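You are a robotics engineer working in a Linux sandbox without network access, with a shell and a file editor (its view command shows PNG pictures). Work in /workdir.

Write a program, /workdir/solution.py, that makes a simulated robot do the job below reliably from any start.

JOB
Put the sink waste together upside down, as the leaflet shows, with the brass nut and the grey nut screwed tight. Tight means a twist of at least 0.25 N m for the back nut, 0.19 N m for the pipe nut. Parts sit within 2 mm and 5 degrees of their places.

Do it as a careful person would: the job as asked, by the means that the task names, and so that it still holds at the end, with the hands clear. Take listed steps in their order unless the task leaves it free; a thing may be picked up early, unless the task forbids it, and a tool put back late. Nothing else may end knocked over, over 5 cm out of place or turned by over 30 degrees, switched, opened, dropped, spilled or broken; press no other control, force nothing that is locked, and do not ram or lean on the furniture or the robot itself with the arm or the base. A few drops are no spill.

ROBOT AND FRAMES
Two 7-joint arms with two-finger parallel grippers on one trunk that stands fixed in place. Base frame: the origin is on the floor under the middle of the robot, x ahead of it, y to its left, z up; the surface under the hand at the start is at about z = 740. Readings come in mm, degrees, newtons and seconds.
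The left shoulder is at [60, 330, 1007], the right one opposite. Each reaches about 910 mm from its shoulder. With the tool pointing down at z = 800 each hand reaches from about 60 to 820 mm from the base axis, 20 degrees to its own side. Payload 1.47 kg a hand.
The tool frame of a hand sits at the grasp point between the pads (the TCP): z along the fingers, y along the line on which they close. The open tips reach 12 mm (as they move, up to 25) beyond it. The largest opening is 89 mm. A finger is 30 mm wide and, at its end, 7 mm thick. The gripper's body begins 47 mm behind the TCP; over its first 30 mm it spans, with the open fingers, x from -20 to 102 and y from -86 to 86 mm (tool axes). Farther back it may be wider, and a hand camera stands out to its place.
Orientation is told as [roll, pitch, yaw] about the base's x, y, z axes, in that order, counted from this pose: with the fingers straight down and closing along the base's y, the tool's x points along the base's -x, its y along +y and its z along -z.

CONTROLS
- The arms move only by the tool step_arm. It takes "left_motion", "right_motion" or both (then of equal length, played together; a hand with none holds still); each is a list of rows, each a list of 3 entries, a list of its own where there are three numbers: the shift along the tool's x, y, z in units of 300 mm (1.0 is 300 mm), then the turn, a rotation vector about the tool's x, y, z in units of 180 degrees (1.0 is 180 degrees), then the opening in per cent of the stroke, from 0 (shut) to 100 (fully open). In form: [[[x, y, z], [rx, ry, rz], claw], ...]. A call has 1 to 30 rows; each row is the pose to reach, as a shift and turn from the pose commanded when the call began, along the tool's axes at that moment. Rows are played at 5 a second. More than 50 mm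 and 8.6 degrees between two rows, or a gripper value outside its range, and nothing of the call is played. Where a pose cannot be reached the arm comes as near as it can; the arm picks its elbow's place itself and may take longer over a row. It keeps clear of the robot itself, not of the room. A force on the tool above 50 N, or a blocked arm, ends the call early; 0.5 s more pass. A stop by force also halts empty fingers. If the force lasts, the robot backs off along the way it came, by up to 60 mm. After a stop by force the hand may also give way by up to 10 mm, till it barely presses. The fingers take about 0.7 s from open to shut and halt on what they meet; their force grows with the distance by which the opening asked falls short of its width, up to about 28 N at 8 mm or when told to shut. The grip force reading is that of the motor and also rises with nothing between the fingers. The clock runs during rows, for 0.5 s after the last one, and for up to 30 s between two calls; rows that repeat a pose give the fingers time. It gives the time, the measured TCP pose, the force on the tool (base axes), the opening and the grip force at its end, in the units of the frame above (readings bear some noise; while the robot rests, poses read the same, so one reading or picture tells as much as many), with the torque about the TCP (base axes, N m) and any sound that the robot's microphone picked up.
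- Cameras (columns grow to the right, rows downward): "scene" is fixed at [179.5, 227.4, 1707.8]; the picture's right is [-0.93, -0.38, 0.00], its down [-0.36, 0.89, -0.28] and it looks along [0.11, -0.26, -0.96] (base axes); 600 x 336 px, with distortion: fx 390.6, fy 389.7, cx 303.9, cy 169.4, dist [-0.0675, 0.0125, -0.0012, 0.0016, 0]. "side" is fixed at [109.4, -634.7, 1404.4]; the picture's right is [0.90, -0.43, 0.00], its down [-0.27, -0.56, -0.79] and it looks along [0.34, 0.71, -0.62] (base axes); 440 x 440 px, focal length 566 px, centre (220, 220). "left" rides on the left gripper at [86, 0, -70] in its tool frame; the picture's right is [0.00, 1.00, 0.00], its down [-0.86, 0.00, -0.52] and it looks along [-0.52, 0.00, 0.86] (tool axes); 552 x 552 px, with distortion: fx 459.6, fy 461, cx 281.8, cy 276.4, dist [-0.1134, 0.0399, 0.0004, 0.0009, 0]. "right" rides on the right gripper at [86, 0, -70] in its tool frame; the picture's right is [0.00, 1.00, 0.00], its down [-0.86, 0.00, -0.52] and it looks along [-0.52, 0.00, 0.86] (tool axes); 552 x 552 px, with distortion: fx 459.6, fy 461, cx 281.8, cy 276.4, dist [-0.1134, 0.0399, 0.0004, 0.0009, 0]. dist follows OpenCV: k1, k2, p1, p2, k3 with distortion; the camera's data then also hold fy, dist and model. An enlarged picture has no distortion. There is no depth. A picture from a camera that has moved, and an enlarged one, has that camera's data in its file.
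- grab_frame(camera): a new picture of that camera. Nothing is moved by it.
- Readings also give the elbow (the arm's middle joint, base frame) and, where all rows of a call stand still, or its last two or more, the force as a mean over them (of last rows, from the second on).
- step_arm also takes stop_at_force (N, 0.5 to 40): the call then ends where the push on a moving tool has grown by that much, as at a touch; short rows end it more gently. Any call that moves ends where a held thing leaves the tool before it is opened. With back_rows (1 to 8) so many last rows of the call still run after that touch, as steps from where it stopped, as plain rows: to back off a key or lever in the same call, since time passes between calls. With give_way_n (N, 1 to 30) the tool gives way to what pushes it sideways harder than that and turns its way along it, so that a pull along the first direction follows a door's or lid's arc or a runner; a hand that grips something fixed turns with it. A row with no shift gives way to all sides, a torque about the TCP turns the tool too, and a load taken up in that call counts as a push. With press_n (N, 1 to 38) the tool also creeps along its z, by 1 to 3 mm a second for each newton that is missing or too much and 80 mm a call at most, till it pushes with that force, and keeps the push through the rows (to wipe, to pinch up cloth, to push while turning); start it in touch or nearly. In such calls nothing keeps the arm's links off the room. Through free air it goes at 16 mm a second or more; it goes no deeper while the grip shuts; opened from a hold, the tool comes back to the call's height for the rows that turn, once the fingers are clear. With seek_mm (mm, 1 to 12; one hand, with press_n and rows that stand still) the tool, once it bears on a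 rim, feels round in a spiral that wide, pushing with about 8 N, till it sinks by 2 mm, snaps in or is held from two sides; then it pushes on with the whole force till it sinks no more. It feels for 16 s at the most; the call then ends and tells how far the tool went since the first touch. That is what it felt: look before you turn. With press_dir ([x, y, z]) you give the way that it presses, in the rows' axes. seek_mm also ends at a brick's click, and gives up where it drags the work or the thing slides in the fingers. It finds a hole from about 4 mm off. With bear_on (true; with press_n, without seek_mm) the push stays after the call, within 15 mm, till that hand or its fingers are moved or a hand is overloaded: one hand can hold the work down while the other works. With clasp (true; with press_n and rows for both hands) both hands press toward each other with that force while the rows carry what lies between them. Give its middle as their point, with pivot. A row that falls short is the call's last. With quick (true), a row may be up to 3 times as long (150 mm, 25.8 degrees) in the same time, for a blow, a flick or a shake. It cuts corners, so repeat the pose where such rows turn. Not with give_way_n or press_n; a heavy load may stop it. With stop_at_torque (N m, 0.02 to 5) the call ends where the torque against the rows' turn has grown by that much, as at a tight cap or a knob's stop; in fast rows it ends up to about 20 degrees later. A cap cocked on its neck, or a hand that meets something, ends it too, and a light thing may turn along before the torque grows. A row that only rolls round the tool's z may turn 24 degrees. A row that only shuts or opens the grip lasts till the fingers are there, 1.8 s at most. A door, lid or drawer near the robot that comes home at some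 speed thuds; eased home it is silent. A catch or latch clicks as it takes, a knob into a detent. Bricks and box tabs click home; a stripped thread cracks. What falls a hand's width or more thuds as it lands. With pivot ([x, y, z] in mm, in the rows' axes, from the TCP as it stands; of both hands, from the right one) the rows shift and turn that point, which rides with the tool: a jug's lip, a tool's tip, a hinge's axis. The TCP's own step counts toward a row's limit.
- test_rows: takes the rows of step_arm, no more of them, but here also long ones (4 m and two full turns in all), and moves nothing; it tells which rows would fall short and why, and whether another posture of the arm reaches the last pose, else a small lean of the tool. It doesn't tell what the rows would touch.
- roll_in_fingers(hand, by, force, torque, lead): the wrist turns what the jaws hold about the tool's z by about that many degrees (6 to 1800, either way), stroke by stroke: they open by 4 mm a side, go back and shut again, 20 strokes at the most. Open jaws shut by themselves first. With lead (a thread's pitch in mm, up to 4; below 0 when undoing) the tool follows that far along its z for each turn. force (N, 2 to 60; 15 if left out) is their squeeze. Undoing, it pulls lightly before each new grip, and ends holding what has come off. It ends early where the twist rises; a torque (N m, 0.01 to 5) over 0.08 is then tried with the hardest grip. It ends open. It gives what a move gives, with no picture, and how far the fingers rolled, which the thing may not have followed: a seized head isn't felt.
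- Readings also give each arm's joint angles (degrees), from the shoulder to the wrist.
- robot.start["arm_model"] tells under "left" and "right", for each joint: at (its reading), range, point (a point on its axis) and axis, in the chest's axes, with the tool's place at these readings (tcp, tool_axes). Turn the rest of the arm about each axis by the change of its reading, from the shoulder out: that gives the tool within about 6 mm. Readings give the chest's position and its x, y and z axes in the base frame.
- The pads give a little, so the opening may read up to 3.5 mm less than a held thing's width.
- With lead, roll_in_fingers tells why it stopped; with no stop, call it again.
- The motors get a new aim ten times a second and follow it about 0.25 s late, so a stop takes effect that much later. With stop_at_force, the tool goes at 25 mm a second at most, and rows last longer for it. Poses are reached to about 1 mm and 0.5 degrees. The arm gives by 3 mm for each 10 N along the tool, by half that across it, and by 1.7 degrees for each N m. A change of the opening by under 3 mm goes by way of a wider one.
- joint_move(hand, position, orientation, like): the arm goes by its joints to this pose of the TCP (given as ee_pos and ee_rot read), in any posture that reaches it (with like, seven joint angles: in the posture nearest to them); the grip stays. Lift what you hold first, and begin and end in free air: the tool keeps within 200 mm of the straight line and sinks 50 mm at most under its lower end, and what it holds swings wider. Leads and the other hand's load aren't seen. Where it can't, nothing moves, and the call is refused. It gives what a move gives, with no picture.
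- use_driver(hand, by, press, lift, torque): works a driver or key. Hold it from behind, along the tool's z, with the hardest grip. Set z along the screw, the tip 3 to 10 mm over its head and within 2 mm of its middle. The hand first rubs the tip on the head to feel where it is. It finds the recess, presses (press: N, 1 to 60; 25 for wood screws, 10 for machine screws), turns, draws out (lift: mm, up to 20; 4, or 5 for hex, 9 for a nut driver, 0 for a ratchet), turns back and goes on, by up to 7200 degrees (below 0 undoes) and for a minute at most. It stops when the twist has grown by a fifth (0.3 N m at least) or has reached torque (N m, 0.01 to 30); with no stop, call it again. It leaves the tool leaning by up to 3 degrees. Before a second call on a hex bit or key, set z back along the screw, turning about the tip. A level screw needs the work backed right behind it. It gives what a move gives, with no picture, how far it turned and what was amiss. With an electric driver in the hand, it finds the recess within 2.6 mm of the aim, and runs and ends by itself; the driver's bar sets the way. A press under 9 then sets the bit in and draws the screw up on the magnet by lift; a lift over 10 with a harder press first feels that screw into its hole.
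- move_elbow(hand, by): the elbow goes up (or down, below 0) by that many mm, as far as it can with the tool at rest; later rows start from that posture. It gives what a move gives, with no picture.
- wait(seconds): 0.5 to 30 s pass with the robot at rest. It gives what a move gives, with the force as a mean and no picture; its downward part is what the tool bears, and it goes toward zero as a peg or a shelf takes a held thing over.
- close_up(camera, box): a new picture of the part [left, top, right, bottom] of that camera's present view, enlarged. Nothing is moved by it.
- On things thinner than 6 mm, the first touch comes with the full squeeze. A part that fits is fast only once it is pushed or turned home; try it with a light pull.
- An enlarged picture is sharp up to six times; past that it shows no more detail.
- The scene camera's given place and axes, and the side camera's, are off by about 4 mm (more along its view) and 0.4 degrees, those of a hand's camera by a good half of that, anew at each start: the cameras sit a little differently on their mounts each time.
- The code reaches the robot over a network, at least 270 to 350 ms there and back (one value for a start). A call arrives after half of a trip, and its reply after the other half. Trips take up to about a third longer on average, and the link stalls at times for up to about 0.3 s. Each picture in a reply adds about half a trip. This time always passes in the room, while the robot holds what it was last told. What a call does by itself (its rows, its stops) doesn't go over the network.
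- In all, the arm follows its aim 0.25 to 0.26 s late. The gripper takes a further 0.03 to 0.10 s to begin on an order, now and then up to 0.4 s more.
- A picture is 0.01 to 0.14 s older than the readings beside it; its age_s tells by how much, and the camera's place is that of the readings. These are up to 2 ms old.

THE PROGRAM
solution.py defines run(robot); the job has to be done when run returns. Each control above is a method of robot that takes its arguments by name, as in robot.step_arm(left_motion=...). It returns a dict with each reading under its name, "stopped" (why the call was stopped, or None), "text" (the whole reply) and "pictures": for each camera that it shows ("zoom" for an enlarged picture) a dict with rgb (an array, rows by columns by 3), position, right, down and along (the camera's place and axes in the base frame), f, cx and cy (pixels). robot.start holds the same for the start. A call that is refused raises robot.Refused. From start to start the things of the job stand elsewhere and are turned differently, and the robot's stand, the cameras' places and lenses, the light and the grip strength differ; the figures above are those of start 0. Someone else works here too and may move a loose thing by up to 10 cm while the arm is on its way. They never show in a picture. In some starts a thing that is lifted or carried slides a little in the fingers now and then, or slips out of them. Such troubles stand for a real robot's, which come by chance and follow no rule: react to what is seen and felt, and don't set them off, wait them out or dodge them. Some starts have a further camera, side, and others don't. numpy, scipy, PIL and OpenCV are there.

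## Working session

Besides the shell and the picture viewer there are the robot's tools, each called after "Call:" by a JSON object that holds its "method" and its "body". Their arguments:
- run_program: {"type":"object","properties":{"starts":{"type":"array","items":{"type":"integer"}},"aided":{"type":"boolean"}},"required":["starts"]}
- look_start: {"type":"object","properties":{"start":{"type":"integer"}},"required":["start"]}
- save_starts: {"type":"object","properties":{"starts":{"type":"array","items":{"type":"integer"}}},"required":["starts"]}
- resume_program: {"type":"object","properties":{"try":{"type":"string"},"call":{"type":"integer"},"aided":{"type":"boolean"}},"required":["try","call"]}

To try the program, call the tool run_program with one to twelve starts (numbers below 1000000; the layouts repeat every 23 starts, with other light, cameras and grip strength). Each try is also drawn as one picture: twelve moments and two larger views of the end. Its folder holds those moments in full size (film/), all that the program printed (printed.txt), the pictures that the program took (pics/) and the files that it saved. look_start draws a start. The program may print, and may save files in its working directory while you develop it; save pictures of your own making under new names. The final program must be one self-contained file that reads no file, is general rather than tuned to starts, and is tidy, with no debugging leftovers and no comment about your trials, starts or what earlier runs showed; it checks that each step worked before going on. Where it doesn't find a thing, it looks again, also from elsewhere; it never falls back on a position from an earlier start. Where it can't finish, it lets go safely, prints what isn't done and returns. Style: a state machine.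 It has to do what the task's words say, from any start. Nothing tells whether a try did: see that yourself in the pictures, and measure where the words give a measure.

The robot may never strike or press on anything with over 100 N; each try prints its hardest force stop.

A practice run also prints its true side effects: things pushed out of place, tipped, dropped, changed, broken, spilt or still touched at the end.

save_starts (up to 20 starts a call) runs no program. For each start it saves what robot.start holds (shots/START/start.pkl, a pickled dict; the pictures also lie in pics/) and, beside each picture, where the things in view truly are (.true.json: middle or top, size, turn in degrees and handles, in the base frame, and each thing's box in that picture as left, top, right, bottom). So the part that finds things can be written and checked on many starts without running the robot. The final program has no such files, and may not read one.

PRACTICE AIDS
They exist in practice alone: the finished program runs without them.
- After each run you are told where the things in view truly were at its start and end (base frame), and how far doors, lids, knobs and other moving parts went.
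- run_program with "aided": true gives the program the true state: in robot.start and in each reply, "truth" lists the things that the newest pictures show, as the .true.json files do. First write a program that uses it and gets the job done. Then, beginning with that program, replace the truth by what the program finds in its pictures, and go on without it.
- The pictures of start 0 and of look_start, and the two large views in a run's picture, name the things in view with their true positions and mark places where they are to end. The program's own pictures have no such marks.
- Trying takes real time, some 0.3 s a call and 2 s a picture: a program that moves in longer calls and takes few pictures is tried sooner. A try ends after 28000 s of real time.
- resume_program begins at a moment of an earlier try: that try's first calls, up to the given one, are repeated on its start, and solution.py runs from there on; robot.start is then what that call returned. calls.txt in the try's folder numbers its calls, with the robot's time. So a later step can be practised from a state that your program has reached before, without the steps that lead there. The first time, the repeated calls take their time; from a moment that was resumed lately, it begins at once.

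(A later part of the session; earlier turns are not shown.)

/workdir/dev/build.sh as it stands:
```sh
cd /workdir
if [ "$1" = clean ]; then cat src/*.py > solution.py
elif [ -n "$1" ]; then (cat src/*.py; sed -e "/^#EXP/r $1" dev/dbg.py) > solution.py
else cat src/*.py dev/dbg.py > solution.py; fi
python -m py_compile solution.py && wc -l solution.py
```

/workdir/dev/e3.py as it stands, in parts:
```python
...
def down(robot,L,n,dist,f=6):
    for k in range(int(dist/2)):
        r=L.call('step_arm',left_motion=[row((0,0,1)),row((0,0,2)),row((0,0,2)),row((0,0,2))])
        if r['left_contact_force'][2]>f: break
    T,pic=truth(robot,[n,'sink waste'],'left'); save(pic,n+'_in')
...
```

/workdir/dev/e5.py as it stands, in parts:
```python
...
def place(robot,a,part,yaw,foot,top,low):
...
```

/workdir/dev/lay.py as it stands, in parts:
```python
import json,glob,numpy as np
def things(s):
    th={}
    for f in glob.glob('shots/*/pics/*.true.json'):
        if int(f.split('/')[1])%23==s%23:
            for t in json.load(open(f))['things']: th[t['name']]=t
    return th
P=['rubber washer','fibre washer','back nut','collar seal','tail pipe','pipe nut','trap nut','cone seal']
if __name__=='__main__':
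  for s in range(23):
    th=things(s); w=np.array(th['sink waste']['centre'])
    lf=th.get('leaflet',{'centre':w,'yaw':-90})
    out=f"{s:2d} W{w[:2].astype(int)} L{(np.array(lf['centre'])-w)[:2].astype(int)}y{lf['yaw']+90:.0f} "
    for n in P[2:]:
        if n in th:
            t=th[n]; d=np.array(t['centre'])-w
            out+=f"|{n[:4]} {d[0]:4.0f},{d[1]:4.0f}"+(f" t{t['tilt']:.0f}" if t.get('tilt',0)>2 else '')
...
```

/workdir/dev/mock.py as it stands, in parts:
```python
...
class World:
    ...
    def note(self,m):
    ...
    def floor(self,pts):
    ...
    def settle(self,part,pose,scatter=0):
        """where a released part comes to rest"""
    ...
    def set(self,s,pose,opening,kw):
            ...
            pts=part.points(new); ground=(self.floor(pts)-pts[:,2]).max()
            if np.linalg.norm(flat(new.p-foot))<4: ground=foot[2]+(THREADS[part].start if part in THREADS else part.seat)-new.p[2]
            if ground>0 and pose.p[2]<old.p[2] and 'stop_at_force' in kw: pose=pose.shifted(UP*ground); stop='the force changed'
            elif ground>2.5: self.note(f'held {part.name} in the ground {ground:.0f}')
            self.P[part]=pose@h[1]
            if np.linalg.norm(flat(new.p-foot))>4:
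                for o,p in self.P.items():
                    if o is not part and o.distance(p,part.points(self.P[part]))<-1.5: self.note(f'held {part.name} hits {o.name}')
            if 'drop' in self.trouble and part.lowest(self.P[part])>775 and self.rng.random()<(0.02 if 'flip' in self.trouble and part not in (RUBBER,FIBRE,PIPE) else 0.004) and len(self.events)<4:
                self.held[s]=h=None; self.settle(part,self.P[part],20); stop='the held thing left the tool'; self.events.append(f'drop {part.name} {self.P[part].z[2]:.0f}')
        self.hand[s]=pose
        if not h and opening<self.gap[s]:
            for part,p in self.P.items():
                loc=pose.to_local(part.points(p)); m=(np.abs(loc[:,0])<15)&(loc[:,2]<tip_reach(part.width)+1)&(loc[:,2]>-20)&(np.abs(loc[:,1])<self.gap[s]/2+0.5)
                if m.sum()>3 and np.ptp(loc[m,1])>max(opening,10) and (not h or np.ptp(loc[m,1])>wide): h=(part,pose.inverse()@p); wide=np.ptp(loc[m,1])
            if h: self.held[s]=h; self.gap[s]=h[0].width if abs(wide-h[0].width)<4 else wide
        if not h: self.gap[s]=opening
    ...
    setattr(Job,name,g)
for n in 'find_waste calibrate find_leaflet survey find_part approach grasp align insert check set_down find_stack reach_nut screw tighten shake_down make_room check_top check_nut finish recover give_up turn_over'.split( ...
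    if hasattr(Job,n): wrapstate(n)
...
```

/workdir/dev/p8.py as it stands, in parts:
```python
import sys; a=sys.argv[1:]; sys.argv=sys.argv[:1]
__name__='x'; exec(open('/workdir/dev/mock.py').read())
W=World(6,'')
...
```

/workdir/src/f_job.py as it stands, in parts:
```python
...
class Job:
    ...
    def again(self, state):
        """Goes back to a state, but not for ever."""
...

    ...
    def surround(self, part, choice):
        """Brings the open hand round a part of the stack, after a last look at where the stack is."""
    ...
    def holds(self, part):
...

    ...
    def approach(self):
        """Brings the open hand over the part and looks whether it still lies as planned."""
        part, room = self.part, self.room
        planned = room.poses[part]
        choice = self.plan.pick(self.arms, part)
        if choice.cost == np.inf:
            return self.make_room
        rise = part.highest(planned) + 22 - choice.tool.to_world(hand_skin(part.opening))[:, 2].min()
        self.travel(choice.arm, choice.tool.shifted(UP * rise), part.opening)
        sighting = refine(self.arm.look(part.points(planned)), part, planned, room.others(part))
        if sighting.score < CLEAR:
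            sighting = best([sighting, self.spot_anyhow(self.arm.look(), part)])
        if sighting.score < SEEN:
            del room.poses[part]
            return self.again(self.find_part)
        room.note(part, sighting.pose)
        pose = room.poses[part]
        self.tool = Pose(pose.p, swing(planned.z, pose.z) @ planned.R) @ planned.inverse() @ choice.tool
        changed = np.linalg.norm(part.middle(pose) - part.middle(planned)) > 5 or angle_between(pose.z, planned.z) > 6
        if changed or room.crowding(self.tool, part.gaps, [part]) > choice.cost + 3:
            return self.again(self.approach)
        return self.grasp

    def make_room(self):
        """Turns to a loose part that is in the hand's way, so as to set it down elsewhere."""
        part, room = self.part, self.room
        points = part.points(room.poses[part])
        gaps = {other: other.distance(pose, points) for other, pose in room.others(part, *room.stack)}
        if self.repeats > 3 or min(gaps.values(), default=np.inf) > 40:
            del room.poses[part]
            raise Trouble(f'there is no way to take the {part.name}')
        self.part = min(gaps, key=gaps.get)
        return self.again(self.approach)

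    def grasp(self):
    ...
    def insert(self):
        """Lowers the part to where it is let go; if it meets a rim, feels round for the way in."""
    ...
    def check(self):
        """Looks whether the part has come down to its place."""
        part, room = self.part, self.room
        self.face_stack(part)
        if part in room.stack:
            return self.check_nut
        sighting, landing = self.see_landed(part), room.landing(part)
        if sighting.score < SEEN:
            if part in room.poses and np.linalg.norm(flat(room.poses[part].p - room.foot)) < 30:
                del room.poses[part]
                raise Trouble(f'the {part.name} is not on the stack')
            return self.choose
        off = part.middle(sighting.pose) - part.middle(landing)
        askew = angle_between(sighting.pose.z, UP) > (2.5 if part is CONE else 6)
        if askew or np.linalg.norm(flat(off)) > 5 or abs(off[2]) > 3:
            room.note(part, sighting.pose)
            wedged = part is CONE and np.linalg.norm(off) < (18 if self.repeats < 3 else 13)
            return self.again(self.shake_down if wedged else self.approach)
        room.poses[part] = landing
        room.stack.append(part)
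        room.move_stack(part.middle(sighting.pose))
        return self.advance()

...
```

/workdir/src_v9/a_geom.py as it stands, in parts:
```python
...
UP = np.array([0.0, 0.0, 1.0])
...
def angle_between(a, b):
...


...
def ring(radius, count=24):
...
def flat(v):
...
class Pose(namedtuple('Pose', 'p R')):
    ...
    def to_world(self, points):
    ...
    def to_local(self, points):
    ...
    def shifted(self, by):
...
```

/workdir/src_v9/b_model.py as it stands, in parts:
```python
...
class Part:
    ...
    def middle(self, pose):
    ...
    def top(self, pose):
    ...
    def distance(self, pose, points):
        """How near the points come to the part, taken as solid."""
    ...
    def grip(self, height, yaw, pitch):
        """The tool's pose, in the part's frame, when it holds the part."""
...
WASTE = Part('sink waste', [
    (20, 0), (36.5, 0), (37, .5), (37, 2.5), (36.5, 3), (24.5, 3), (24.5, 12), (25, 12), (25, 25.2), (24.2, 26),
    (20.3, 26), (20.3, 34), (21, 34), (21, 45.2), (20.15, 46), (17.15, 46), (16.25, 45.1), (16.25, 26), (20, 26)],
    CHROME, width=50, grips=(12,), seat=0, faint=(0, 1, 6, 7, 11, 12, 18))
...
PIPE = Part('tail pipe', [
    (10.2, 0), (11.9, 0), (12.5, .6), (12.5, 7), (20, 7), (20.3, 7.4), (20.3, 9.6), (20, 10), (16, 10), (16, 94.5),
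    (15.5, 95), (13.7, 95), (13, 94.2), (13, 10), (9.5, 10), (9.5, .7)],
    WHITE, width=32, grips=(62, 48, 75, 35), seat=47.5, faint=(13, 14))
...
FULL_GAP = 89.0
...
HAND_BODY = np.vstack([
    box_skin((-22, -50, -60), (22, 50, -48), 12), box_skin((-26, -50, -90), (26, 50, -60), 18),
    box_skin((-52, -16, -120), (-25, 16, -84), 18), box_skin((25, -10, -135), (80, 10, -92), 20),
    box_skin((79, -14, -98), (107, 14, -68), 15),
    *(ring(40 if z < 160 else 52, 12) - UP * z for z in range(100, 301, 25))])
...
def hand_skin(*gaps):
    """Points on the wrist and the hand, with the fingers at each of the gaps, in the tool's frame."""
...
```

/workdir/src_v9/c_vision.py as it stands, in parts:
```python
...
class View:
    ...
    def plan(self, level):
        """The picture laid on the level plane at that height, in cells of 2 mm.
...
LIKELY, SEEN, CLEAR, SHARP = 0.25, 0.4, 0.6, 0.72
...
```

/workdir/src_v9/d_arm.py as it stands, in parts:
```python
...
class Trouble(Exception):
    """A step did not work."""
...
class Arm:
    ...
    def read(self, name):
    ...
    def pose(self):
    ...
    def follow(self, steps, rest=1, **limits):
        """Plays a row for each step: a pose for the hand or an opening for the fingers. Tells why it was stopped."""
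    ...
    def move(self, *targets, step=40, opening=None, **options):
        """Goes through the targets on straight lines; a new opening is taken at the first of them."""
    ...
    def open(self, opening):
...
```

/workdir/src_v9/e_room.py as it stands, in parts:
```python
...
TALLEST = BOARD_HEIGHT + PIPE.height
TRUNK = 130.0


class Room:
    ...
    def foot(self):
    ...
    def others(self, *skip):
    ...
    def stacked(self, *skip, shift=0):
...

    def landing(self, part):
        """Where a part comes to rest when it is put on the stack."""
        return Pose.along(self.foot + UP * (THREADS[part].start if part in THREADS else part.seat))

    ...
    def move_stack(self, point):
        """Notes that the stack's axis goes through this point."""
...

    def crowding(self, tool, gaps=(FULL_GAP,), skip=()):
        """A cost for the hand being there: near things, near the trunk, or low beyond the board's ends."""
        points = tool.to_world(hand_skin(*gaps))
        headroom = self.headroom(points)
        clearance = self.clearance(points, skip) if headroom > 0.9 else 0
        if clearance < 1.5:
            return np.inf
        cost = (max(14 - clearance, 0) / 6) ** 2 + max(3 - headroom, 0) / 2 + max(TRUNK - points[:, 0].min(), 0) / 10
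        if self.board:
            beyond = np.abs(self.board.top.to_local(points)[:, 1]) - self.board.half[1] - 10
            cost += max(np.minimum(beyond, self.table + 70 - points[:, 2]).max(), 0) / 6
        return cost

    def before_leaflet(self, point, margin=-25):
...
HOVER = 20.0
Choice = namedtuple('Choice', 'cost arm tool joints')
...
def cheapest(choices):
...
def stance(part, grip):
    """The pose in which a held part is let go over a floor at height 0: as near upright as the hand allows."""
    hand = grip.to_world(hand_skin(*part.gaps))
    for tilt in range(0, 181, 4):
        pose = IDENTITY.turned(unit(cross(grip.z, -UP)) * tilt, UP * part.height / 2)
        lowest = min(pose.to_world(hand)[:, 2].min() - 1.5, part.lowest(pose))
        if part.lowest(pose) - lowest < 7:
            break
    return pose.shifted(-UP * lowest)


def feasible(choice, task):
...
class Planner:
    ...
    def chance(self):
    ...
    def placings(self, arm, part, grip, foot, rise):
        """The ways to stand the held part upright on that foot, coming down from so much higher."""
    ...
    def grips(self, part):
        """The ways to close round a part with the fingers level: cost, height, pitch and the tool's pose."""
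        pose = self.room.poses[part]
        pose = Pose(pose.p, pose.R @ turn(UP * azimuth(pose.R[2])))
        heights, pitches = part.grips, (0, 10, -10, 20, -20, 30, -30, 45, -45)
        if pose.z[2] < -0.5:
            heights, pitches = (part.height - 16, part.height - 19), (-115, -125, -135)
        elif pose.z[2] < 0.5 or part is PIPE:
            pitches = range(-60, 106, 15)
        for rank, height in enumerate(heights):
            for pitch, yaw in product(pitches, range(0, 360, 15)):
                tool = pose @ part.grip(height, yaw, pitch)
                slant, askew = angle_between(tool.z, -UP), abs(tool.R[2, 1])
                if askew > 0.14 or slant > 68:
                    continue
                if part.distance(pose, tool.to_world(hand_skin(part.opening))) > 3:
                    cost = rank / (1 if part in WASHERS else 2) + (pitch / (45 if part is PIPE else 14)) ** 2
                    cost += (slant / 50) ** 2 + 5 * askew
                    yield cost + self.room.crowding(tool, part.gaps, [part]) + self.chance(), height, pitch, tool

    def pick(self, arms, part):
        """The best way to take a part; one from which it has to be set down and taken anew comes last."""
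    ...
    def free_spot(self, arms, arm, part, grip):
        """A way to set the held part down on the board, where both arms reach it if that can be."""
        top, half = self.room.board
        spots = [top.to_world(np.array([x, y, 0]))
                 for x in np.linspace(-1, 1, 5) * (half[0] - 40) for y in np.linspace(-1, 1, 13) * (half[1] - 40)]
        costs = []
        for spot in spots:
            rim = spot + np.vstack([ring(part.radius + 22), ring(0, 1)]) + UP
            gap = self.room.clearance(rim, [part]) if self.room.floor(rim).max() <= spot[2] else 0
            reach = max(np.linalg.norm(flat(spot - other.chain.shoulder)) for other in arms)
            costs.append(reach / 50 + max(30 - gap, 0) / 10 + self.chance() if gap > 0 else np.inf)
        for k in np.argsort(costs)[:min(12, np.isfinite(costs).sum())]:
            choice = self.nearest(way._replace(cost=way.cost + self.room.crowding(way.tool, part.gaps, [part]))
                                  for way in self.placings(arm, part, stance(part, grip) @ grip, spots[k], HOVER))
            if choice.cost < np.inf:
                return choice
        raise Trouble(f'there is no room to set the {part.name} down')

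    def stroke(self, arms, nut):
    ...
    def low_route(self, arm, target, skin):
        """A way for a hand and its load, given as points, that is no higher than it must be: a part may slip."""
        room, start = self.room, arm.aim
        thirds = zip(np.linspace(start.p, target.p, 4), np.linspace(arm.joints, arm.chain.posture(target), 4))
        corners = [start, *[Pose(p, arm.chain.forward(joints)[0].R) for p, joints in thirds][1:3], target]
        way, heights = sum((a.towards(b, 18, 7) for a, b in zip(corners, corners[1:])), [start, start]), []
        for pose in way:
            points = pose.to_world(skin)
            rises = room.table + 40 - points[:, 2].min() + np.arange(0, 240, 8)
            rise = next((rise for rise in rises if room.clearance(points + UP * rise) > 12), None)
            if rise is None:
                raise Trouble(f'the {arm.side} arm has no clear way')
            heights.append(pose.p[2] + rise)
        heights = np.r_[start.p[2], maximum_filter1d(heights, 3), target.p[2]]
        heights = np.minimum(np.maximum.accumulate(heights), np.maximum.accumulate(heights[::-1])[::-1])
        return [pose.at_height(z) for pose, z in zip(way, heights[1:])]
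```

```bash
cd /workdir && python - <<'E'
import sys; sys.path.insert(0,'dev'); from ed import *
sub(E_,"pitches = range(-60, 106, 15)","pitches = range(-75, 106, 15)")
sub(E_,"cost += (slant / 50) ** 2 + 5 * askew","cost += (slant / 50) ** 2 + 5 * askew + 3 * (pitch < -60)")
E
python dev/p8.py;  export OMP_NUM_THREADS=1; time python dev/p6.py 0:400 > /tmp/p6b.txt; grep -c . /tmp/p6b.txt; grep -v direct /tmp/p6b.txt; awk '/direct/{print $NF}' /tmp/p6b.txt | sort -n | head -5;  grep -o "pitch *[0-9]* low [0-9]*" /tmp/p6b.txt | awk '{print $NF}' | sort -n | head -8
```

```text
5.6 h62 p105 true 105 [ 0.2 -0.  -1. ] [('left', np.float64(6.1), inf), ('right', np.float64(6.4), inf)] detour 31.0
6.0 h48 p105 true 105 [ 0.2 -0.  -1. ] [('left', np.float64(6.7), inf), ('right', np.float64(6.9), inf)] detour 31.0
6.4 h48 p-75 true 75 [-0.3  0.  -0.9] [('left', np.float64(8.6), np.float64(0.9)), ('right', np.float64(7.8), np.float64(1.2))] detour 31.0
7.0 h35 p105 true 105 [ 0.2 -0.  -1. ] [('left', np.float64(7.8), inf), ('right', np.float64(8.0), inf)] detour 39.0
7.4 h35 p-75 true 75 [-0.3  0.  -0.9] [('left', np.float64(9.5), np.float64(0.9)), ('right', np.float64(8.7), np.float64(1.2))] detour 35.0
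9.106295242048 [-0.3  0.  -0.9]
400
  13 L13 fallen foot [380. -10.] at [ 50.  -41.1] head -142 cost   inf NOPICK
  14 L14 fallen foot [430.  40.] at [-57.6  26.4] head   40 cost   inf NOPICK
  27 L 4 fallen foot [380. -10.] at [ 23.6 -59.1] head   23 cost   inf NOPICK
  26 L 3 fallen foot [ 580. -110.] at [-19.4 -67.8] head   -6 cost  51.0 l pitch 105 low 999 SETDOWN 8.1 low 999 tilt 24 at [-78.8  91.5] dir [ 0.9  0.4 -0.2]
  28 L 5 fallen foot [380. -10.] at [-36.6  44.5] head -131 cost   inf NOPICK
  39 L16 fallen foot [430. -10.] at [ -44.6 -112.6] head  104 cost   inf NOPICK
  57 L11 fallen foot [430.  40.] at [ 44.  -37.4] head   79 cost   inf NOPICK
  73 L 4 fallen foot [380. -10.] at [  0.8 -53.2] head   19 cost   inf NOPICK
  74 L 5 fallen foot [380. -10.] at [-52.8 -26.9] head   97 cost   inf NOPICK
  82 L13 fallen foot [380. -10.] at [ 31.6 -49.5] head -142 cost   inf NOPICK
  86 L17 fallen foot [380.  90.] at [ -54.5 -129. ] head  -27 cost   inf NOPICK
  87 L18 fallen foot [530. -60.] at [ 27.5 -61.8] head -168 cost   inf NOPICK
  90 L21 fallen foot [480. -10.] at [  5.8 -63.6] head  155 cost  49.3 r pitch 105 low 999 SETDOWN 7.4 low 999 tilt 24 at [-50.4 103.4] dir [ 1.  -0.2 -0.2]
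 100 L 8 fallen foot [530. -60.] at [-46.5 -49.6] head  125 cost   inf NOPICK
 128 L13 fallen foot [380. -10.] at [ 50.7 -40.6] head   80 cost  50.8 r pitch 105 low 999 SETDOWN 35.1 low 999 tilt 24 at [-80.4 103.6] dir [ 1.  -0.2 -0.2]
 154 L16 fallen foot [430. -10.] at [-45.  -83.8] head  147 cost   inf NOPICK
 151 L13 fallen foot [380. -10.] at [ 25.9 -57.3] head   40 cost   inf NOPICK
 166 L 5 fallen foot [380. -10.] at [-26.3 -54.1] head  -29 cost   inf NOPICK
 176 L15 fallen foot [380. -10.] at [-55.9 -41.7] head  -37 cost   inf NOPICK
 197 L13 fallen foot [380. -10.] at [ 17.3 -61.6] head -167 cost   inf NOPICK
 199 L15 fallen foot [380. -10.] at [61.2 15.9] head  129 cost   inf NOPICK
 201 L17 fallen foot [380.  90.] at [-51.3 -18.1] head  103 cost   inf NOPICK
 211 L 4 fallen foot [380. -10.] at [ 44.2 -31.7] head   46 cost   inf NOPICK
 220 L13 fallen foot [380. -10.] at [ -10.9 -127.5] head  -25 cost   inf NOPICK
 235 L 5 fallen foot [380. -10.] at [-57.7  -9.7] head  -65 cost   inf NOPICK
 248 L18 fallen foot [530. -60.] at [ 15.5 -68.7] head  173 cost  50.9 r pitch 105 low 999 SETDOWN 6.7 low 809 tilt 24 at [-79.1 107.8] dir [ 0.9 -0.4 -0.2]
 262 L 9 fallen foot [380. -10.] at [-50.2 -33.5] head  122 cost   inf NOPICK
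 247 L17 fallen foot [380.  90.] at [ -29.6 -133.4] head  177 cost   inf NOPICK
 268 L15 fallen foot [380. -10.] at [68.2 -7.3] head   99 cost  50.5 r pitch 105 low 999 SETDOWN 28.8 low 999 tilt 24 at [-50.5 102.3] dir [ 1.  -0.1 -0.2]
 257 L 4 fallen foot [380. -10.] at [ 45.1 -50.4] head -146 cost   inf NOPICK
 291 L15 fallen foot [380. -10.] at [142.5 -95.2] head   84 cost   inf NOPICK
 312 L13 fallen foot [380. -10.] at [ 28.4 -53.3] head   40 cost   inf NOPICK
 314 L15 fallen foot [380. -10.] at [-11.4 -55.7] head  167 cost   inf NOPICK
 316 L17 fallen foot [380.  90.] at [-49.7 -13.2] head  -70 cost   inf NOPICK
 318 L19 fallen foot [430.  90.] at [ 34.2 -48. ] head -175 cost   inf NOPICK
 320 L21 fallen foot [480. -10.] at [ -4.7 -55.7] head  162 cost   inf NOPICK
 303 L 4 fallen foot [380. -10.] at [ 43.4 -29.4] head   60 cost   inf NOPICK
 326 L 4 fallen foot [380. -10.] at [67.9 -9.4] head  100 cost  49.9 r pitch 105 low 999 SETDOWN 34.9 low 999 tilt 24 at [-79.4  73.8] dir [ 0.9 -0.3 -0.2]
 342 L20 fallen foot [530. -60.] at [ 48.5 -39. ] head   80 cost   inf NOPICK
 327 L 5 fallen foot [380. -10.] at [-27.6 -55.6] head   -9 cost   inf NOPICK
 350 L 5 fallen foot [380. -10.] at [-67.5  -5.4] head   70 cost  50.4 l pitch 105 low 999 SETDOWN 39.0 low 999 tilt 24 at [ -80.3 -103.7] dir [ 1.   0.2 -0.2]
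 360 L15 fallen foot [380. -10.] at [ 59.5 -22.3] head -132 cost   inf NOPICK
778
785
806
819
851
800
803
803
804
811
811
811
811
real	4m20.418s
user	8m15.128s
sys	0m4.279s
```

```bash
cd /workdir && grep -n "STATE\|SEE\|Setb\|STOP" runs/038_start173/printed.txt | sed -n '/STATE survey/,/approach tail/p' | grep -v TORQUE | cut -c1-175
```

```text
46:STATE survey None t69.5 cpu5
48:    SEE v18 fibre washer 0.81 [335.2 174.6 758.7] tilt 1.6 
49:    SEE v19 back nut 0.78 [425.2  86.6 756.4] tilt 1.9 
50:    SEE v20 collar seal 0.83 [330.3  89.5 755.5] tilt 0.9 
51:    SEE v21 cone seal 0.91 [290.3  20.  756.3] tilt 0.5 
52:    SEE v22 rubber washer 0.79 [430.3 174.6 758.9] tilt 0.4 
54:    SEE v24 pipe nut 0.37 [464.6 -22.8 755.6] tilt 12.4 
56:    SEE v26 trap nut 0.81 [466.3 -28.3 760.6] tilt 0.1 
57:    SEE v27 pipe nut 0.22 [285.4  18.4 750.8] tilt 21.1 
59:    SEE v29 tail pipe 0.82 [ 346.5 -192.   795.8] tilt 0.3 
61:    SEE v31 pipe nut 0.85 [ 270.  -214.2  760.4] tilt 13.5 
63:STATE approach rubber washer t105.4 cpu19
66:    SEE v33 rubber washer 0.86 [430.2 174.3 758.4] tilt 0.1 
67:STATE approach rubber washer t116.0 cpu20
70:    SEE v34 rubber washer 0.85 [430.2 174.3 758.6] tilt 0.1 
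71:STATE grasp rubber washer t121.8 cpu21
75:STATE align rubber washer t128.4 cpu21
76:      l step_16 t132.4 [395.9, -5.8, 834.4] [-0.3, -10.3, 134.8] F [-0.5, -0.6, 0.0] T [0.09, -0.08, -0.02] g 0.0 21.4 q [32, 18, 13, 114, -5, 57, 3] STOP16 the held thing 
77:Setback: moving the rubber washer: stopped in row 16 (left hand): the held thing left the tool
78:STATE recover rubber washer t132.4 cpu21
80:STATE find_stack rubber washer t134.5 cpu21
82:    SEE v36 sink waste 0.69 [380.3 -10.3 771.1] tilt 0.0 
83:STATE check rubber washer t138.7 cpu21
86:    SEE v37 rubber washer 0.20 [378.7 -13.5 765.4] tilt 3.2 
87:STATE find_part rubber washer t145.2 cpu22
89:    SEE v39 rubber washer 0.76 [411.9  56.8 760.8] tilt 17.3 
90:    SEE v40 rubber washer 0.00 None None 
91:    SEE v41 rubber washer 0.76 [411.9  56.8 760.8] tilt 17.2 
92:STATE approach rubber washer t149.4 cpu24
96:    SEE v42 rubber washer 0.83 [411.9  56.5 761.1] tilt 18.8 
97:STATE grasp rubber washer t163.6 cpu25
101:STATE align rubber washer t170.2 cpu25
104:    SEE v43 rubber washer 0.82 [368.5 -19.4 817.2] tilt 1.3 
105:    SEE v43 sink waste 0.70 [380.1 -10.5 770.9] tilt 0.0 
106:STATE insert rubber washer t174.8 cpu25
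110:STATE check rubber washer t184.1 cpu25
112:    SEE v44 rubber washer 0.76 [379.7  -9.2 753.1] tilt 0.2 
113:STATE approach fibre washer t187.3 cpu25
119:    SEE v45 fibre washer 0.72 [334.9 174.4 758.4] tilt 0.2 
120:STATE grasp fibre washer t202.5 cpu26
123:      r step_3 t208.9 [339.9, 176.5, 785.0] [0.4, 0.3, -89.9] F [0.29, 0.07, 3.24] T [-0.05, 0.0, 0.01] g 26.0 2.8 q [58, 33, 2, 102, -2, 43, -27] STOP2 the held thing lef
124:Setback: the fingers did not close on the fibre washer
125:STATE recover fibre washer t208.9 cpu26
127:STATE find_stack fibre washer t211.0 cpu26
131:    SEE v47 sink waste 0.62 [380.   -9.8 770.2] tilt 0.0 
132:STATE check fibre washer t217.6 cpu26
135:    SEE v48 fibre washer 0.00 None None 
136:STATE approach fibre washer t223.3 cpu26
139:    SEE v49 fibre washer 0.00 None None 
140:    SEE v51 fibre washer 0.78 [298.2 165.3 754.2] tilt 11.7 
141:STATE approach fibre washer t231.6 cpu28
144:    SEE v52 fibre washer 0.78 [297.6 165.6 754.2] tilt 12.0 
145:STATE grasp fibre washer t243.5 cpu29
149:STATE align fibre washer t250.1 cpu29
151:    SEE v53 fibre washer 0.72 [394.5  -1.  814.4] tilt 1.1 
152:    SEE v53 sink waste 0.64 [381.2 -11.5 771.4] tilt 0.0 
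153:STATE insert fibre washer t254.3 cpu29
157:STATE check fibre washer t263.2 cpu29
159:    SEE v54 fibre washer 0.73 [380.8 -10.2 758.6] tilt 0.8 
160:STATE approach back nut t266.3 cpu30
163:    SEE v55 back nut 0.67 [426.4  85.3 756. ] tilt 0.6 
164:STATE grasp back nut t274.7 cpu30
168:STATE align back nut t281.5 cpu31
170:    SEE v56 back nut 0.65 [394.   -1.8 819.8] tilt 0.4 
171:    SEE v56 sink waste 0.61 [380.9 -11.5 771.5] tilt 0.0 
172:STATE insert back nut t285.4 cpu31
177:STATE check back nut t295.0 cpu31
179:    SEE v57 back nut 0.63 [380.6 -11.2 776.9] tilt 1.0 
180:STATE reach_nut back nut t297.9 cpu31
185:    SEE v58 sink waste 0.63 [381.2 -11.4 771.5] tilt 0.0 
189:STATE screw back nut t315.2 cpu32
206:STATE tighten back nut t402.0 cpu32
216:STATE check back nut t418.3 cpu32
218:STATE check_nut back nut t421.3 cpu32
219:    SEE v59 back nut 0.62 [382.3 -11.6 767.8] tilt 0.0 
220:STATE approach collar seal t421.3 cpu32
223:    SEE v60 collar seal 0.00 None None 
224:    SEE v62 collar seal 0.41 [414.8  99.9 744.7] tilt 169.9 
225:STATE approach collar seal t429.6 cpu35
226:STATE make_room collar seal t429.6 cpu35
227:Setback: there is no way to take the collar seal
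228:STATE recover collar seal t429.6 cpu35
229:STATE find_stack collar seal t429.6 cpu35
231:    SEE v64 back nut 0.69 [381.8 -11.4 768.6] tilt 0.0 
232:STATE check collar seal t438.5 cpu35
234:    SEE v65 collar seal 0.00 None None 
235:STATE find_part collar seal t441.9 cpu35
237:    SEE v67 collar seal 0.76 [398.1 101.2 755.9] tilt 0.3 
238:    SEE v68 collar seal 0.50 [398.3 101.3 764.2] tilt 175.9 
239:STATE approach collar seal t444.5 cpu38
242:    SEE v69 collar seal 0.70 [398.7 100.7 755.8] tilt 0.4 
243:STATE grasp collar seal t457.7 cpu39
247:STATE align collar seal t463.8 cpu39
249:    SEE v70 collar seal 0.67 [382.  -10.1 819.9] tilt 0.5 
250:    SEE v70 sink waste 0.65 [382.1 -11.7 771.5] tilt 0.0 
251:STATE insert collar seal t467.4 cpu40
255:STATE check collar seal t474.0 cpu40
257:    SEE v71 collar seal 0.70 [382.9 -11.8 794.8] tilt 0.3 
258:STATE approach tail pipe t477.0 cpu40
```

```bash
cd /workdir && grep -n "^LIKELY\|^SEEN\|CLEAR =\|def best" -A1 src/c_vision.py | head; python - <<'E'
import sys; sys.path.insert(0,'dev'); from ed import *
sub(E_,'''    def crowding(self, tool, gaps=(FULL_GAP,), skip=()):
        """A cost for the hand being there: near things, near the trunk, or low beyond the board's ends."""
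        points = tool.to_world(hand_skin(*gaps))
        headroom = self.headroom(points)
        clearance = self.clearance(points, skip) if headroom > 0.9 else 0
        if clearance < 1.5:
            return np.inf
        cost = (max(14 - clearance, 0) / 6) ** 2 + max(3 - headroom, 0) / 2 + max(TRUNK - points[:, 0].min(), 0) / 10
        if self.board:
            beyond = np.abs(self.board.top.to_local(points)[:, 1]) - self.board.half[1] - 10
            cost += max(np.minimum(beyond, self.table + 70 - points[:, 2]).max(), 0) / 6
        return cost
''','''    def trespass(self, points):
        """How deep the points go into the space beyond the board's ends, where other things stand."""
        if not self.board:
            return 0
        beyond = np.abs(self.board.top.to_local(points)[:, 1]) - self.board.half[1] - 10
        return max(np.minimum(beyond, self.table + 70 - points[:, 2]).max(), 0)

    def crowding(self, tool, gaps=(FULL_GAP,), skip=()):
        """A cost for the hand being there: near things, near the trunk, or low beyond the board's ends."""
        points = tool.to_world(hand_skin(*gaps))
        headroom = self.headroom(points)
        clearance = self.clearance(points, skip) if headroom > 0.9 else 0
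        if clearance < 1.5 or self.trespass(points[:len(HAND_BODY)]) > MOST_TRESPASS:
            return np.inf
        return ((max(14 - clearance, 0) / 6) ** 2 + max(3 - headroom, 0) / 2
                + max(TRUNK - points[:, 0].min(), 0) / 10 + self.trespass(points) / 6)
''')
sub(E_,"TRUNK = 130.0\n","TRUNK = 130.0\nMOST_TRESPASS = 12.0\n")
sub(E_,'''            rises = room.table + 40 - points[:, 2].min() + np.arange(0, 240, 8)
            rise = next((rise for rise in rises if room.clearance(points + UP * rise) > 12), None)
''','''            rises = room.table + 40 - points[:, 2].min() + np.arange(0, 240, 8)
            rise = next((rise for rise in rises if room.clearance(points + UP * rise) > 12
                         and room.trespass(points + UP * rise) < MOST_TRESPASS), None)
''')
sub(E_,'''    """The pose in which a held part is let go over a floor at height 0: as near upright as the hand allows."""
    hand = grip.to_world(hand_skin(*part.gaps))
    for tilt in range(0, 181, 4):
''','''    """The pose in which a held part is let go over a floor at height 0: as near upright as the hand allows.

    A pipe that is held from the side is laid down.
    """
    hand = grip.to_world(hand_skin(*part.gaps))
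    for tilt in [92] if part is PIPE and angle_between(grip.z, -UP) > 68 else range(0, 181, 4):
''')
sub(E_,'''        top, half = self.room.board
        spots = [top.to_world(np.array([x, y, 0]))
                 for x in np.linspace(-1, 1, 5) * (half[0] - 40) for y in np.linspace(-1, 1, 13) * (half[1] - 40)]
        costs = []
        for spot in spots:
            rim = spot + np.vstack([ring(part.radius + 22), ring(0, 1)]) + UP
            gap = self.room.clearance(rim, [part]) if self.room.floor(rim).max() <= spot[2] else 0
            reach = max(np.linalg.norm(flat(spot - other.chain.shoulder)) for other in arms)
            costs.append(reach / 50 + max(30 - gap, 0) / 10 + self.chance() if gap > 0 else np.inf)
        for k in np.argsort(costs)[:min(12, np.isfinite(costs).sum())]:
            choice = self.nearest(way._replace(cost=way.cost + self.room.crowding(way.tool, part.gaps, [part]))
                                  for way in self.placings(arm, part, stance(part, grip) @ grip, spots[k], HOVER))
            if choice.cost < np.inf:
                return choice
        raise Trouble(f'there is no room to set the {part.name} down')
''','''        (top, half), rest = self.room.board, stance(part, grip)
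        spots = [top.to_world(np.array([x, y, 0]))
                 for x in np.linspace(-1, 1, 5) * (half[0] - 40) for y in np.linspace(-1, 1, 13) * (half[1] - 40)]
        costs, radius = [], np.linalg.norm(flat(part.points(rest)), axis=1).max()
        for spot in spots:
            gap = self.room.space(spot, radius + 15, [part])
            reach = max(np.linalg.norm(flat(spot - other.chain.shoulder)) for other in arms)
            costs.append(reach / 50 + max(37 - gap, 0) / 10 + self.chance() if gap > 0 else np.inf)
        ways = (way._replace(cost=way.cost + self.room.crowding(way.tool, part.gaps, [part]) + costs[k])
                for k in np.argsort(costs)[:12] for way in self.placings(arm, part, rest @ grip, spots[k], HOVER))
        return feasible(self.nearest(ways), f'set the {part.name} down')

    def retreat(self, part, tool):
        """The shift, for a hand that holds the stack, that takes it farthest from a part but not far from its place."""
        room, points, found = self.room, part.points(self.room.poses[part]), []
        for spot in room.last_seen[WASTE].p + np.vstack([ring(0, 1), ring(18, 8), ring(36, 16)]):
            shift = flat(spot - room.foot)
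            gap = min(other.distance(pose, points) for other, pose in room.stacked(shift=shift))
            crowding = max(room.crowding(tool.shifted(shift * share), room.marker.gaps, room.stack) for share in (0.5, 1))
            if room.space(spot, WASTE.radius + 3, [part, *room.stack]) > 0 and gap > 5:
                found.append(Choice(crowding - gap, None, tool.shifted(shift), None))
        return feasible(cheapest(found), 'move the stack').tool.p - tool.p
''')
sub(E_,'''    def trespass(self, points):
''','''    def space(self, spot, radius, skip):
        """How far a circle round a spot of the board keeps from the parts; none if a bar is in the way."""
        even = self.floor(spot + ring(radius)).max() < self.foot[2] + 2
        return self.clearance(spot + UP[None], skip) - radius if even else 0

    def trespass(self, points):
''')
sub(F,'''        if sighting.score < SEEN:
            del room.poses[part]
            return self.again(self.find_part)
''','''        if sighting.score < SEEN or (sighting.score < CLEAR and np.linalg.norm(sighting.pose.p - planned.p) > 15):
            del room.poses[part]
            return self.again(self.find_part)
''')
sub(F,'''        """Turns to a loose part that is in the hand's way, so as to set it down elsewhere."""
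        part, room = self.part, self.room
        points = part.points(room.poses[part])
        gaps = {other: other.distance(pose, points) for other, pose in room.others(part, *room.stack)}
        if self.repeats > 3 or min(gaps.values(), default=np.inf) > 40:
            del room.poses[part]
            raise Trouble(f'there is no way to take the {part.name}')
        self.part = min(gaps, key=gaps.get)
        return self.again(self.approach)
''','''        """Turns to what is in the hand's way: the stack, or a loose part that is then set down elsewhere."""
        part, room = self.part, self.room
        points, skip = part.points(room.poses[part]), room.stack * room.is_over_stack(part)
        gaps = {other: other.distance(pose, points) for other, pose in room.others(part, *skip)}
        near = [other for other in gaps if gaps[other] < 40]
        if self.repeats > 3 or not near:
            del room.poses[part]
            raise Trouble(f'there is no way to take the {part.name}')
        nearest = min(near, key=lambda other: gaps[other] + 15 * (other in room.stack) + 10 * self.plan.chance())
        if nearest in room.stack:
            return self.again(self.shift_stack)
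        self.part = nearest
        return self.again(self.approach)

    def shift_stack(self):
        """Slides the stack a little away from the part."""
        room, marker = self.room, self.room.marker
        choice = feasible(self.plan.pick(self.arms, marker), 'take the stack')
        shift = self.plan.retreat(self.part, choice.tool)
        self.surround(marker, choice)
        self.arm.follow([0])
        start = self.arm.pose
        if self.holds(marker):
            self.arm.move(self.arm.aim.shifted(UP), self.arm.aim.shifted(UP + shift), step=5, stop_at_force=10)
        room.move_stack(room.foot + self.arm.pose.p - start.p)
        self.arm.open(marker.opening)
        return self.find_stack
''')
sub(F,'''            if part in room.poses and np.linalg.norm(flat(room.poses[part].p - room.foot)) < 30:
''','''            if room.is_over_stack(part):
''')
sub(E_,'''    def landing(self, part):
''','''    def is_over_stack(self, part):
        return part in self.poses and bool(np.linalg.norm(flat(part.middle(self.poses[part]) - self.foot)) < 30)

    def landing(self, part):
''')
E
grep -n "def flat\|def ring" -A4 src/a_geom.py; sh dev/build.sh; python dev/lint.py
```

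```text
245:LIKELY, SEEN, CLEAR, SHARP = 0.25, 0.4, 0.6, 0.72
246-
--
259:def best(sightings):
260-    return max(sightings, key=lambda sighting: sighting.score, default=Sighting(None, 0.0))
--
263:def best_of(view, part, poses, others=(), freedom=TILTING):
264-    """The best fit that can be had from these rough poses."""
53:def ring(radius, count=24):
54-    return heading(np.arange(count) * 360 / count) * radius
55-
56-
57-def azimuth(v):
--
65:def flat(v):
66-    return np.array([v[0], v[1], 0.0])
67-
68-
69-def spread(items, count):
1938 solution.py
UNDEFINED self in top
UNDEFINED pose in top
unused globals ['run']
unknown attributes ['R', '_replace', 'p', 'pitch', 'score']
unused attributes ['__getattr__', '__init__', '__matmul__', 'g', 'way']
long lines [1181, 1881, 1891, 1897, 1907, 1908, 1916, 1918]
```

```bash
cd /workdir && python - <<'E'
import sys; sys.path.insert(0,'dev'); from ed import *
sub(E_,"np.linalg.norm(flat(part.points(rest)), axis=1).max()","np.hypot(*part.points(rest).T[:2]).max()")
sub(E_,'''        """The shift, for a hand that holds the stack, that takes it farthest from a part but not far from its place."""
        room, points, found = self.room, part.points(self.room.poses[part]), []
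        for spot in room.last_seen[WASTE].p + np.vstack([ring(0, 1), ring(18, 8), ring(36, 16)]):
            shift = flat(spot - room.foot)
            gap = min(other.distance(pose, points) for other, pose in room.stacked(shift=shift))
            crowding = max(room.crowding(tool.shifted(shift * share), room.marker.gaps, room.stack) for share in (0.5, 1))
            if room.space(spot, WASTE.radius + 3, [part, *room.stack]) > 0 and gap > 5:
                found.append(Choice(crowding - gap, None, tool.shifted(shift), None))
        return feasible(cheapest(found), 'move the stack').tool.p - tool.p
''','''        """Where a hand that holds the stack takes it, so that it is far from a part yet near its first place."""
        room, points, found = self.room, part.points(self.room.poses[part]), []
        for spot in room.last_seen[WASTE].p + np.vstack([ring(0, 1), ring(18, 8), ring(36, 16)]):
            shift = flat(spot - room.foot)
            gap = min(other.distance(pose, points) for other, pose in room.stacked(shift=shift))
            tools = [hold.tool.shifted(shift * share) for share in (0.5, 1)]
            crowding = max(room.crowding(tool, room.marker.gaps, room.stack) for tool in tools)
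            if room.space(spot, WASTE.radius + 3, room.stack) > 0:
                found.append(self.choice(hold.arm, tools[1], crowding - gap))
        return feasible(cheapest(found), 'move the stack')
''')
sub(E_,"def retreat(self, part, tool):","def retreat(self, part, hold):")
sub(F,'''        choice = feasible(self.plan.pick(self.arms, marker), 'take the stack')
        shift = self.plan.retreat(self.part, choice.tool)
        self.surround(marker, choice)
''','''        hold = feasible(self.plan.pick(self.arms, marker), 'take the stack')
        shift = self.plan.retreat(self.part, hold).tool.p - hold.tool.p
        self.surround(marker, hold)
''')
s=open('dev/mock.py').read()
s=s.replace("""        if nut:
            spin=""","""        if h and self.state=='shift_stack':
            for p in self.stack: self.P[p]=self.P[p].shifted(flat(pose.p-old.p))
            if 'shift' not in self.events: self.events.append('shift')
            for o,p in self.P.items():
                if o not in self.stack and o.distance(p,WASTE.points(self.P[WASTE]))<-1.5: self.note(f'stack hits {o.name}')
        elif nut:
            spin=""").replace("shake_down make_room","shake_down shift_stack make_room")
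s=s.replace("""            if 'drop' in self.trouble and part.lowest""","""            if 'near' in self.trouble and np.linalg.norm(flat(new.p-foot))<45 and self.state=='align' and part.name not in str(self.events) and self.rng.random()<(1 if part is PIPE else 0.1):
                self.held[s]=h=None; self.settle(part,self.P[part].shifted([5,5,0]),10); stop='the held thing left the tool'; self.events.append(f'drop {part.name}')
            elif 'drop' in self.trouble and part.lowest""")
open('dev/mock.py','w').write(s)
s=open('dev/dbg.py').read().replace("shake_down make_room","shake_down shift_stack make_room"); open('dev/dbg.py','w').write(s)
E
sh dev/build.sh; python dev/lint.py; export OMP_NUM_THREADS=1; time python dev/mock.py -t near 0:23
```

```text
1939 solution.py
UNDEFINED self in top
UNDEFINED pose in top
unused globals ['run']
unknown attributes ['R', '_replace', 'p', 'pitch', 'score']
unused attributes ['__getattr__', '__init__', '__matmul__', 'g', 'way']
long lines [1882, 1892, 1898, 1908, 1909, 1917, 1919]
== 0 L0 ok t783 cpu24 approaches 13 setdowns 0 ['drop rubber washer', 'drop fibre washer', 'drop collar seal', 'drop tail pipe', 'shift'] 
     Setback: moving the rubber washer: the held thing left the tool
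     Setback: moving the fibre washer: the held thing left the tool
     Setback: moving the collar seal: the held thing left the tool
     Setback: moving the tail pipe: the held thing left the tool
== 1 L1 ok t753 cpu22 approaches 13 setdowns 1 ['drop fibre washer', 'drop tail pipe', 'shift'] 
     Setback: moving the fibre washer: the held thing left the tool
     Setback: moving the tail pipe: the held thing left the tool
== 2 L2 FAIL t334 cpu12 approaches 16 setdowns 2 ['drop rubber washer', 'shift'] [('set_down', 'tail pipe let go on something')]
     Setback: moving the rubber washer: the held thing left the tool
     Setback: there is no way to take the rubber washer
     Setback: there is no way to take the rubber washer
     Setback: there is no way to take the rubber washer
     Setback: there is no way to take the rubber washer
     Setback: there is no way to take the rubber washer
     Setback: there is no way to take the rubber washer
     Setback: there is no way to take the rubber washer
     Setback: there is no way to take the rubber washer
     Setback: there is no way to take the rubber washer
     Setback: there is no way to take the rubber washer
     Not done: the rubber washer is not on; the fibre washer is not on; the back nut is not on; the collar seal is not on; the tail pipe is not on; the pipe nut is not on; the trap nut is not on; the cone seal is not on; the back nut is not tight; the pipe nut is not tight
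== 3 L3 ok t790 cpu21 approaches 13 setdowns 0 ['drop rubber washer', 'drop collar seal', 'drop tail pipe', 'shift', 'drop trap nut'] 
     Setback: moving the rubber washer: the held thing left the tool
     Setback: moving the collar seal: the held thing left the tool
     Setback: moving the tail pipe: the held thing left the tool
     Setback: moving the trap nut: the held thing left the tool
== 4 L4 ok t771 cpu24 approaches 12 setdowns 0 ['drop collar seal', 'drop tail pipe', 'drop pipe nut', 'drop trap nut'] 
     Setback: moving the collar seal: the held thing left the tool
     Setback: moving the tail pipe: the held thing left the tool
     Setback: moving the pipe nut: the held thing left the tool
     Setback: moving the trap nut: the held thing left the tool
== 5 L5 ok t798 cpu26 approaches 14 setdowns 0 ['drop rubber washer', 'drop back nut', 'drop collar seal', 'drop tail pipe', 'drop cone seal'] 
     Setback: moving the rubber washer: the held thing left the tool
     Setback: moving the back nut: the held thing left the tool
     Setback: moving the collar seal: the held thing left the tool
     Setback: moving the tail pipe: the held thing left the tool
     Setback: moving the cone seal: the held thing left the tool
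== 6 L6 ok t763 cpu20 approaches 12 setdowns 0 ['drop rubber washer', 'drop back nut', 'drop tail pipe', 'drop pipe nut'] 
     Setback: moving the rubber washer: the held thing left the tool
     Setback: moving the back nut: the held thing left the tool
     Setback: moving the tail pipe: the held thing left the tool
     Setback: moving the pipe nut: the held thing left the tool
== 7 L7 ok t815 cpu21 approaches 14 setdowns 0 ['drop fibre washer', 'drop back nut', 'drop collar seal', 'drop tail pipe', 'shift', 'drop pipe nut'] 
     Setback: moving the fibre washer: the held thing left the tool
     Setback: moving the back nut: the held thing left the tool
     Setback: moving the collar seal: the held thing left the tool
     Setback: moving the tail pipe: the held thing left the tool
     Setback: moving the pipe nut: the held thing left the tool
== 8 L8 ok t703 cpu17 approaches 11 setdowns 0 ['drop rubber washer', 'drop tail pipe'] 
     Setback: moving the rubber washer: the held thing left the tool
     Setback: moving the tail pipe: the held thing left the tool
== 9 L9 ok t786 cpu20 approaches 13 setdowns 0 ['drop rubber washer', 'drop tail pipe', 'shift', 'drop pipe nut', 'drop trap nut'] 
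     Setback: moving the rubber washer: the held thing left the tool
     Setback: moving the tail pipe: the held thing left the tool
     Setback: moving the pipe nut: the held thing left the tool
     Setback: moving the trap nut: the held thing left the tool
== 10 L10 ok t778 cpu18 approaches 13 setdowns 0 ['drop rubber washer', 'drop fibre washer', 'drop tail pipe', 'shift', 'drop pipe nut'] 
     Setback: moving the rubber washer: the held thing left the tool
     Setback: moving the fibre washer: the held thing left the tool
     Setback: moving the tail pipe: the held thing left the tool
     Setback: moving the pipe nut: the held thing left the tool
== 11 L11 ok t797 cpu19 approaches 13 setdowns 0 ['drop rubber washer', 'drop tail pipe', 'shift', 'drop trap nut', 'drop cone seal'] 
     Setback: moving the rubber washer: the held thing left the tool
     Setback: moving the tail pipe: the held thing left the tool
     Setback: moving the trap nut: the held thing left the tool
     Setback: moving the cone seal: the held thing left the tool
== 12 L12 ok t801 cpu21 approaches 14 setdowns 1 ['drop back nut', 'drop collar seal', 'drop tail pipe', 'drop trap nut', 'drop cone seal'] 
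     Setback: moving the back nut: the held thing left the tool
     Setback: moving the collar seal: the held thing left the tool
     Setback: moving the tail pipe: the held thing left the tool
     Setback: moving the trap nut: the held thing left the tool
     Setback: moving the cone seal: the held thing left the tool
== 13 L13 ok t853 cpu22 approaches 15 setdowns 0 ['drop back nut', 'drop collar seal', 'drop tail pipe', 'shift', 'drop pipe nut', 'drop trap nut', 'drop cone seal'] 
     Setback: moving the back nut: the held thing left the tool
     Setback: moving the collar seal: the held thing left the tool
     Setback: moving the tail pipe: the held thing left the tool
     Setback: moving the pipe nut: the held thing left the tool
     Setback: moving the trap nut: the held thing left the tool
     Setback: moving the cone seal: the held thing left the tool
== 14 L14 ok t757 cpu17 approaches 13 setdowns 1 ['drop rubber washer', 'drop fibre washer', 'drop tail pipe'] 
     Setback: moving the rubber washer: the held thing left the tool
     Setback: moving the fibre washer: the held thing left the tool
     Setback: moving the tail pipe: the held thing left the tool
== 15 L15 ok t757 cpu21 approaches 12 setdowns 0 ['drop tail pipe', 'shift', 'drop pipe nut', 'drop trap nut', 'drop cone seal'] 
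     Setback: moving the tail pipe: the held thing left the tool
     Setback: moving the pipe nut: the held thing left the tool
     Setback: moving the trap nut: the held thing left the tool
     Setback: moving the cone seal: the held thing left the tool
== 16 L16 ok t778 cpu17 approaches 13 setdowns 0 ['drop rubber washer', 'drop back nut', 'drop tail pipe', 'shift', 'drop cone seal'] 
     Setback: moving the rubber washer: the held thing left the tool
     Setback: moving the back nut: the held thing left the tool
     Setback: moving the tail pipe: the held thing left the tool
     Setback: moving the cone seal: the held thing left the tool
== 17 L17 ok t809 cpu22 approaches 15 setdowns 1 ['drop fibre washer', 'drop tail pipe', 'shift', 'drop pipe nut', 'drop trap nut', 'drop cone seal'] 
     Setback: moving the fibre washer: the held thing left the tool
     Setback: moving the tail pipe: the held thing left the tool
     Setback: moving the pipe nut: the held thing left the tool
     Setback: moving the trap nut: the held thing left the tool
     Setback: moving the cone seal: the held thing left the tool
== 18 L18 ok t819 cpu16 approaches 14 setdowns 0 ['drop rubber washer', 'drop fibre washer', 'drop tail pipe', 'drop pipe nut', 'drop trap nut', 'drop cone seal'] 
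     Setback: moving the rubber washer: the held thing left the tool
     Setback: moving the fibre washer: the held thing left the tool
     Setback: moving the tail pipe: the held thing left the tool
     Setback: moving the pipe nut: the held thing left the tool
     Setback: moving the trap nut: the held thing left the tool
     Setback: moving the cone seal: the held thing left the tool
== 19 L19 ok t799 cpu21 approaches 15 setdowns 0 ['drop fibre washer', 'drop back nut', 'drop collar seal', 'drop tail pipe', 'drop pipe nut', 'drop trap nut'] 
     Setback: moving the fibre washer: the held thing left the tool
     Setback: moving the back nut: the held thing left the tool
     Setback: moving the collar seal: the held thing left the tool
     Setback: moving the tail pipe: the held thing left the tool
     Setback: moving the pipe nut: the held thing left the tool
     Setback: moving the trap nut: the held thing left the tool
== 20 L20 ok t866 cpu21 approaches 16 setdowns 1 ['drop fibre washer', 'drop collar seal', 'drop tail pipe', 'shift', 'drop trap nut', 'drop cone seal'] 
     Setback: moving the fibre washer: the held thing left the tool
     Setback: moving the collar seal: the held thing left the tool
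     Setback: moving the tail pipe: the held thing left the tool
     Setback: moving the trap nut: the held thing left the tool
     Setback: moving the cone seal: the held thing left the tool
== 21 L21 ok t751 cpu18 approaches 12 setdowns 0 ['drop rubber washer', 'drop collar seal', 'drop tail pipe', 'drop cone seal'] 
     Setback: moving the rubber washer: the held thing left the tool
     Setback: moving the collar seal: the held thing left the tool
     Setback: moving the tail pipe: the held thing left the tool
     Setback: moving the cone seal: the held thing left the tool
== 22 L22 ok t756 cpu17 approaches 12 setdowns 0 ['drop fibre washer', 'drop back nut', 'drop tail pipe', 'drop trap nut'] [('grasp', 'held collar seal in the ground 7')]
     Setback: moving the fibre washer: the held thing left the tool
     Setback: moving the back nut: the held thing left the tool
     Setback: moving the tail pipe: the held thing left the tool
     Setback: moving the trap nut: the held thing left the tool<string>:735: UserWarning: Gimbal lock detected. Setting third angle to zero since it is not possible to uniquely determine all angles.

real	3m51.335s
user	7m33.761s
sys	0m0.420s
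```

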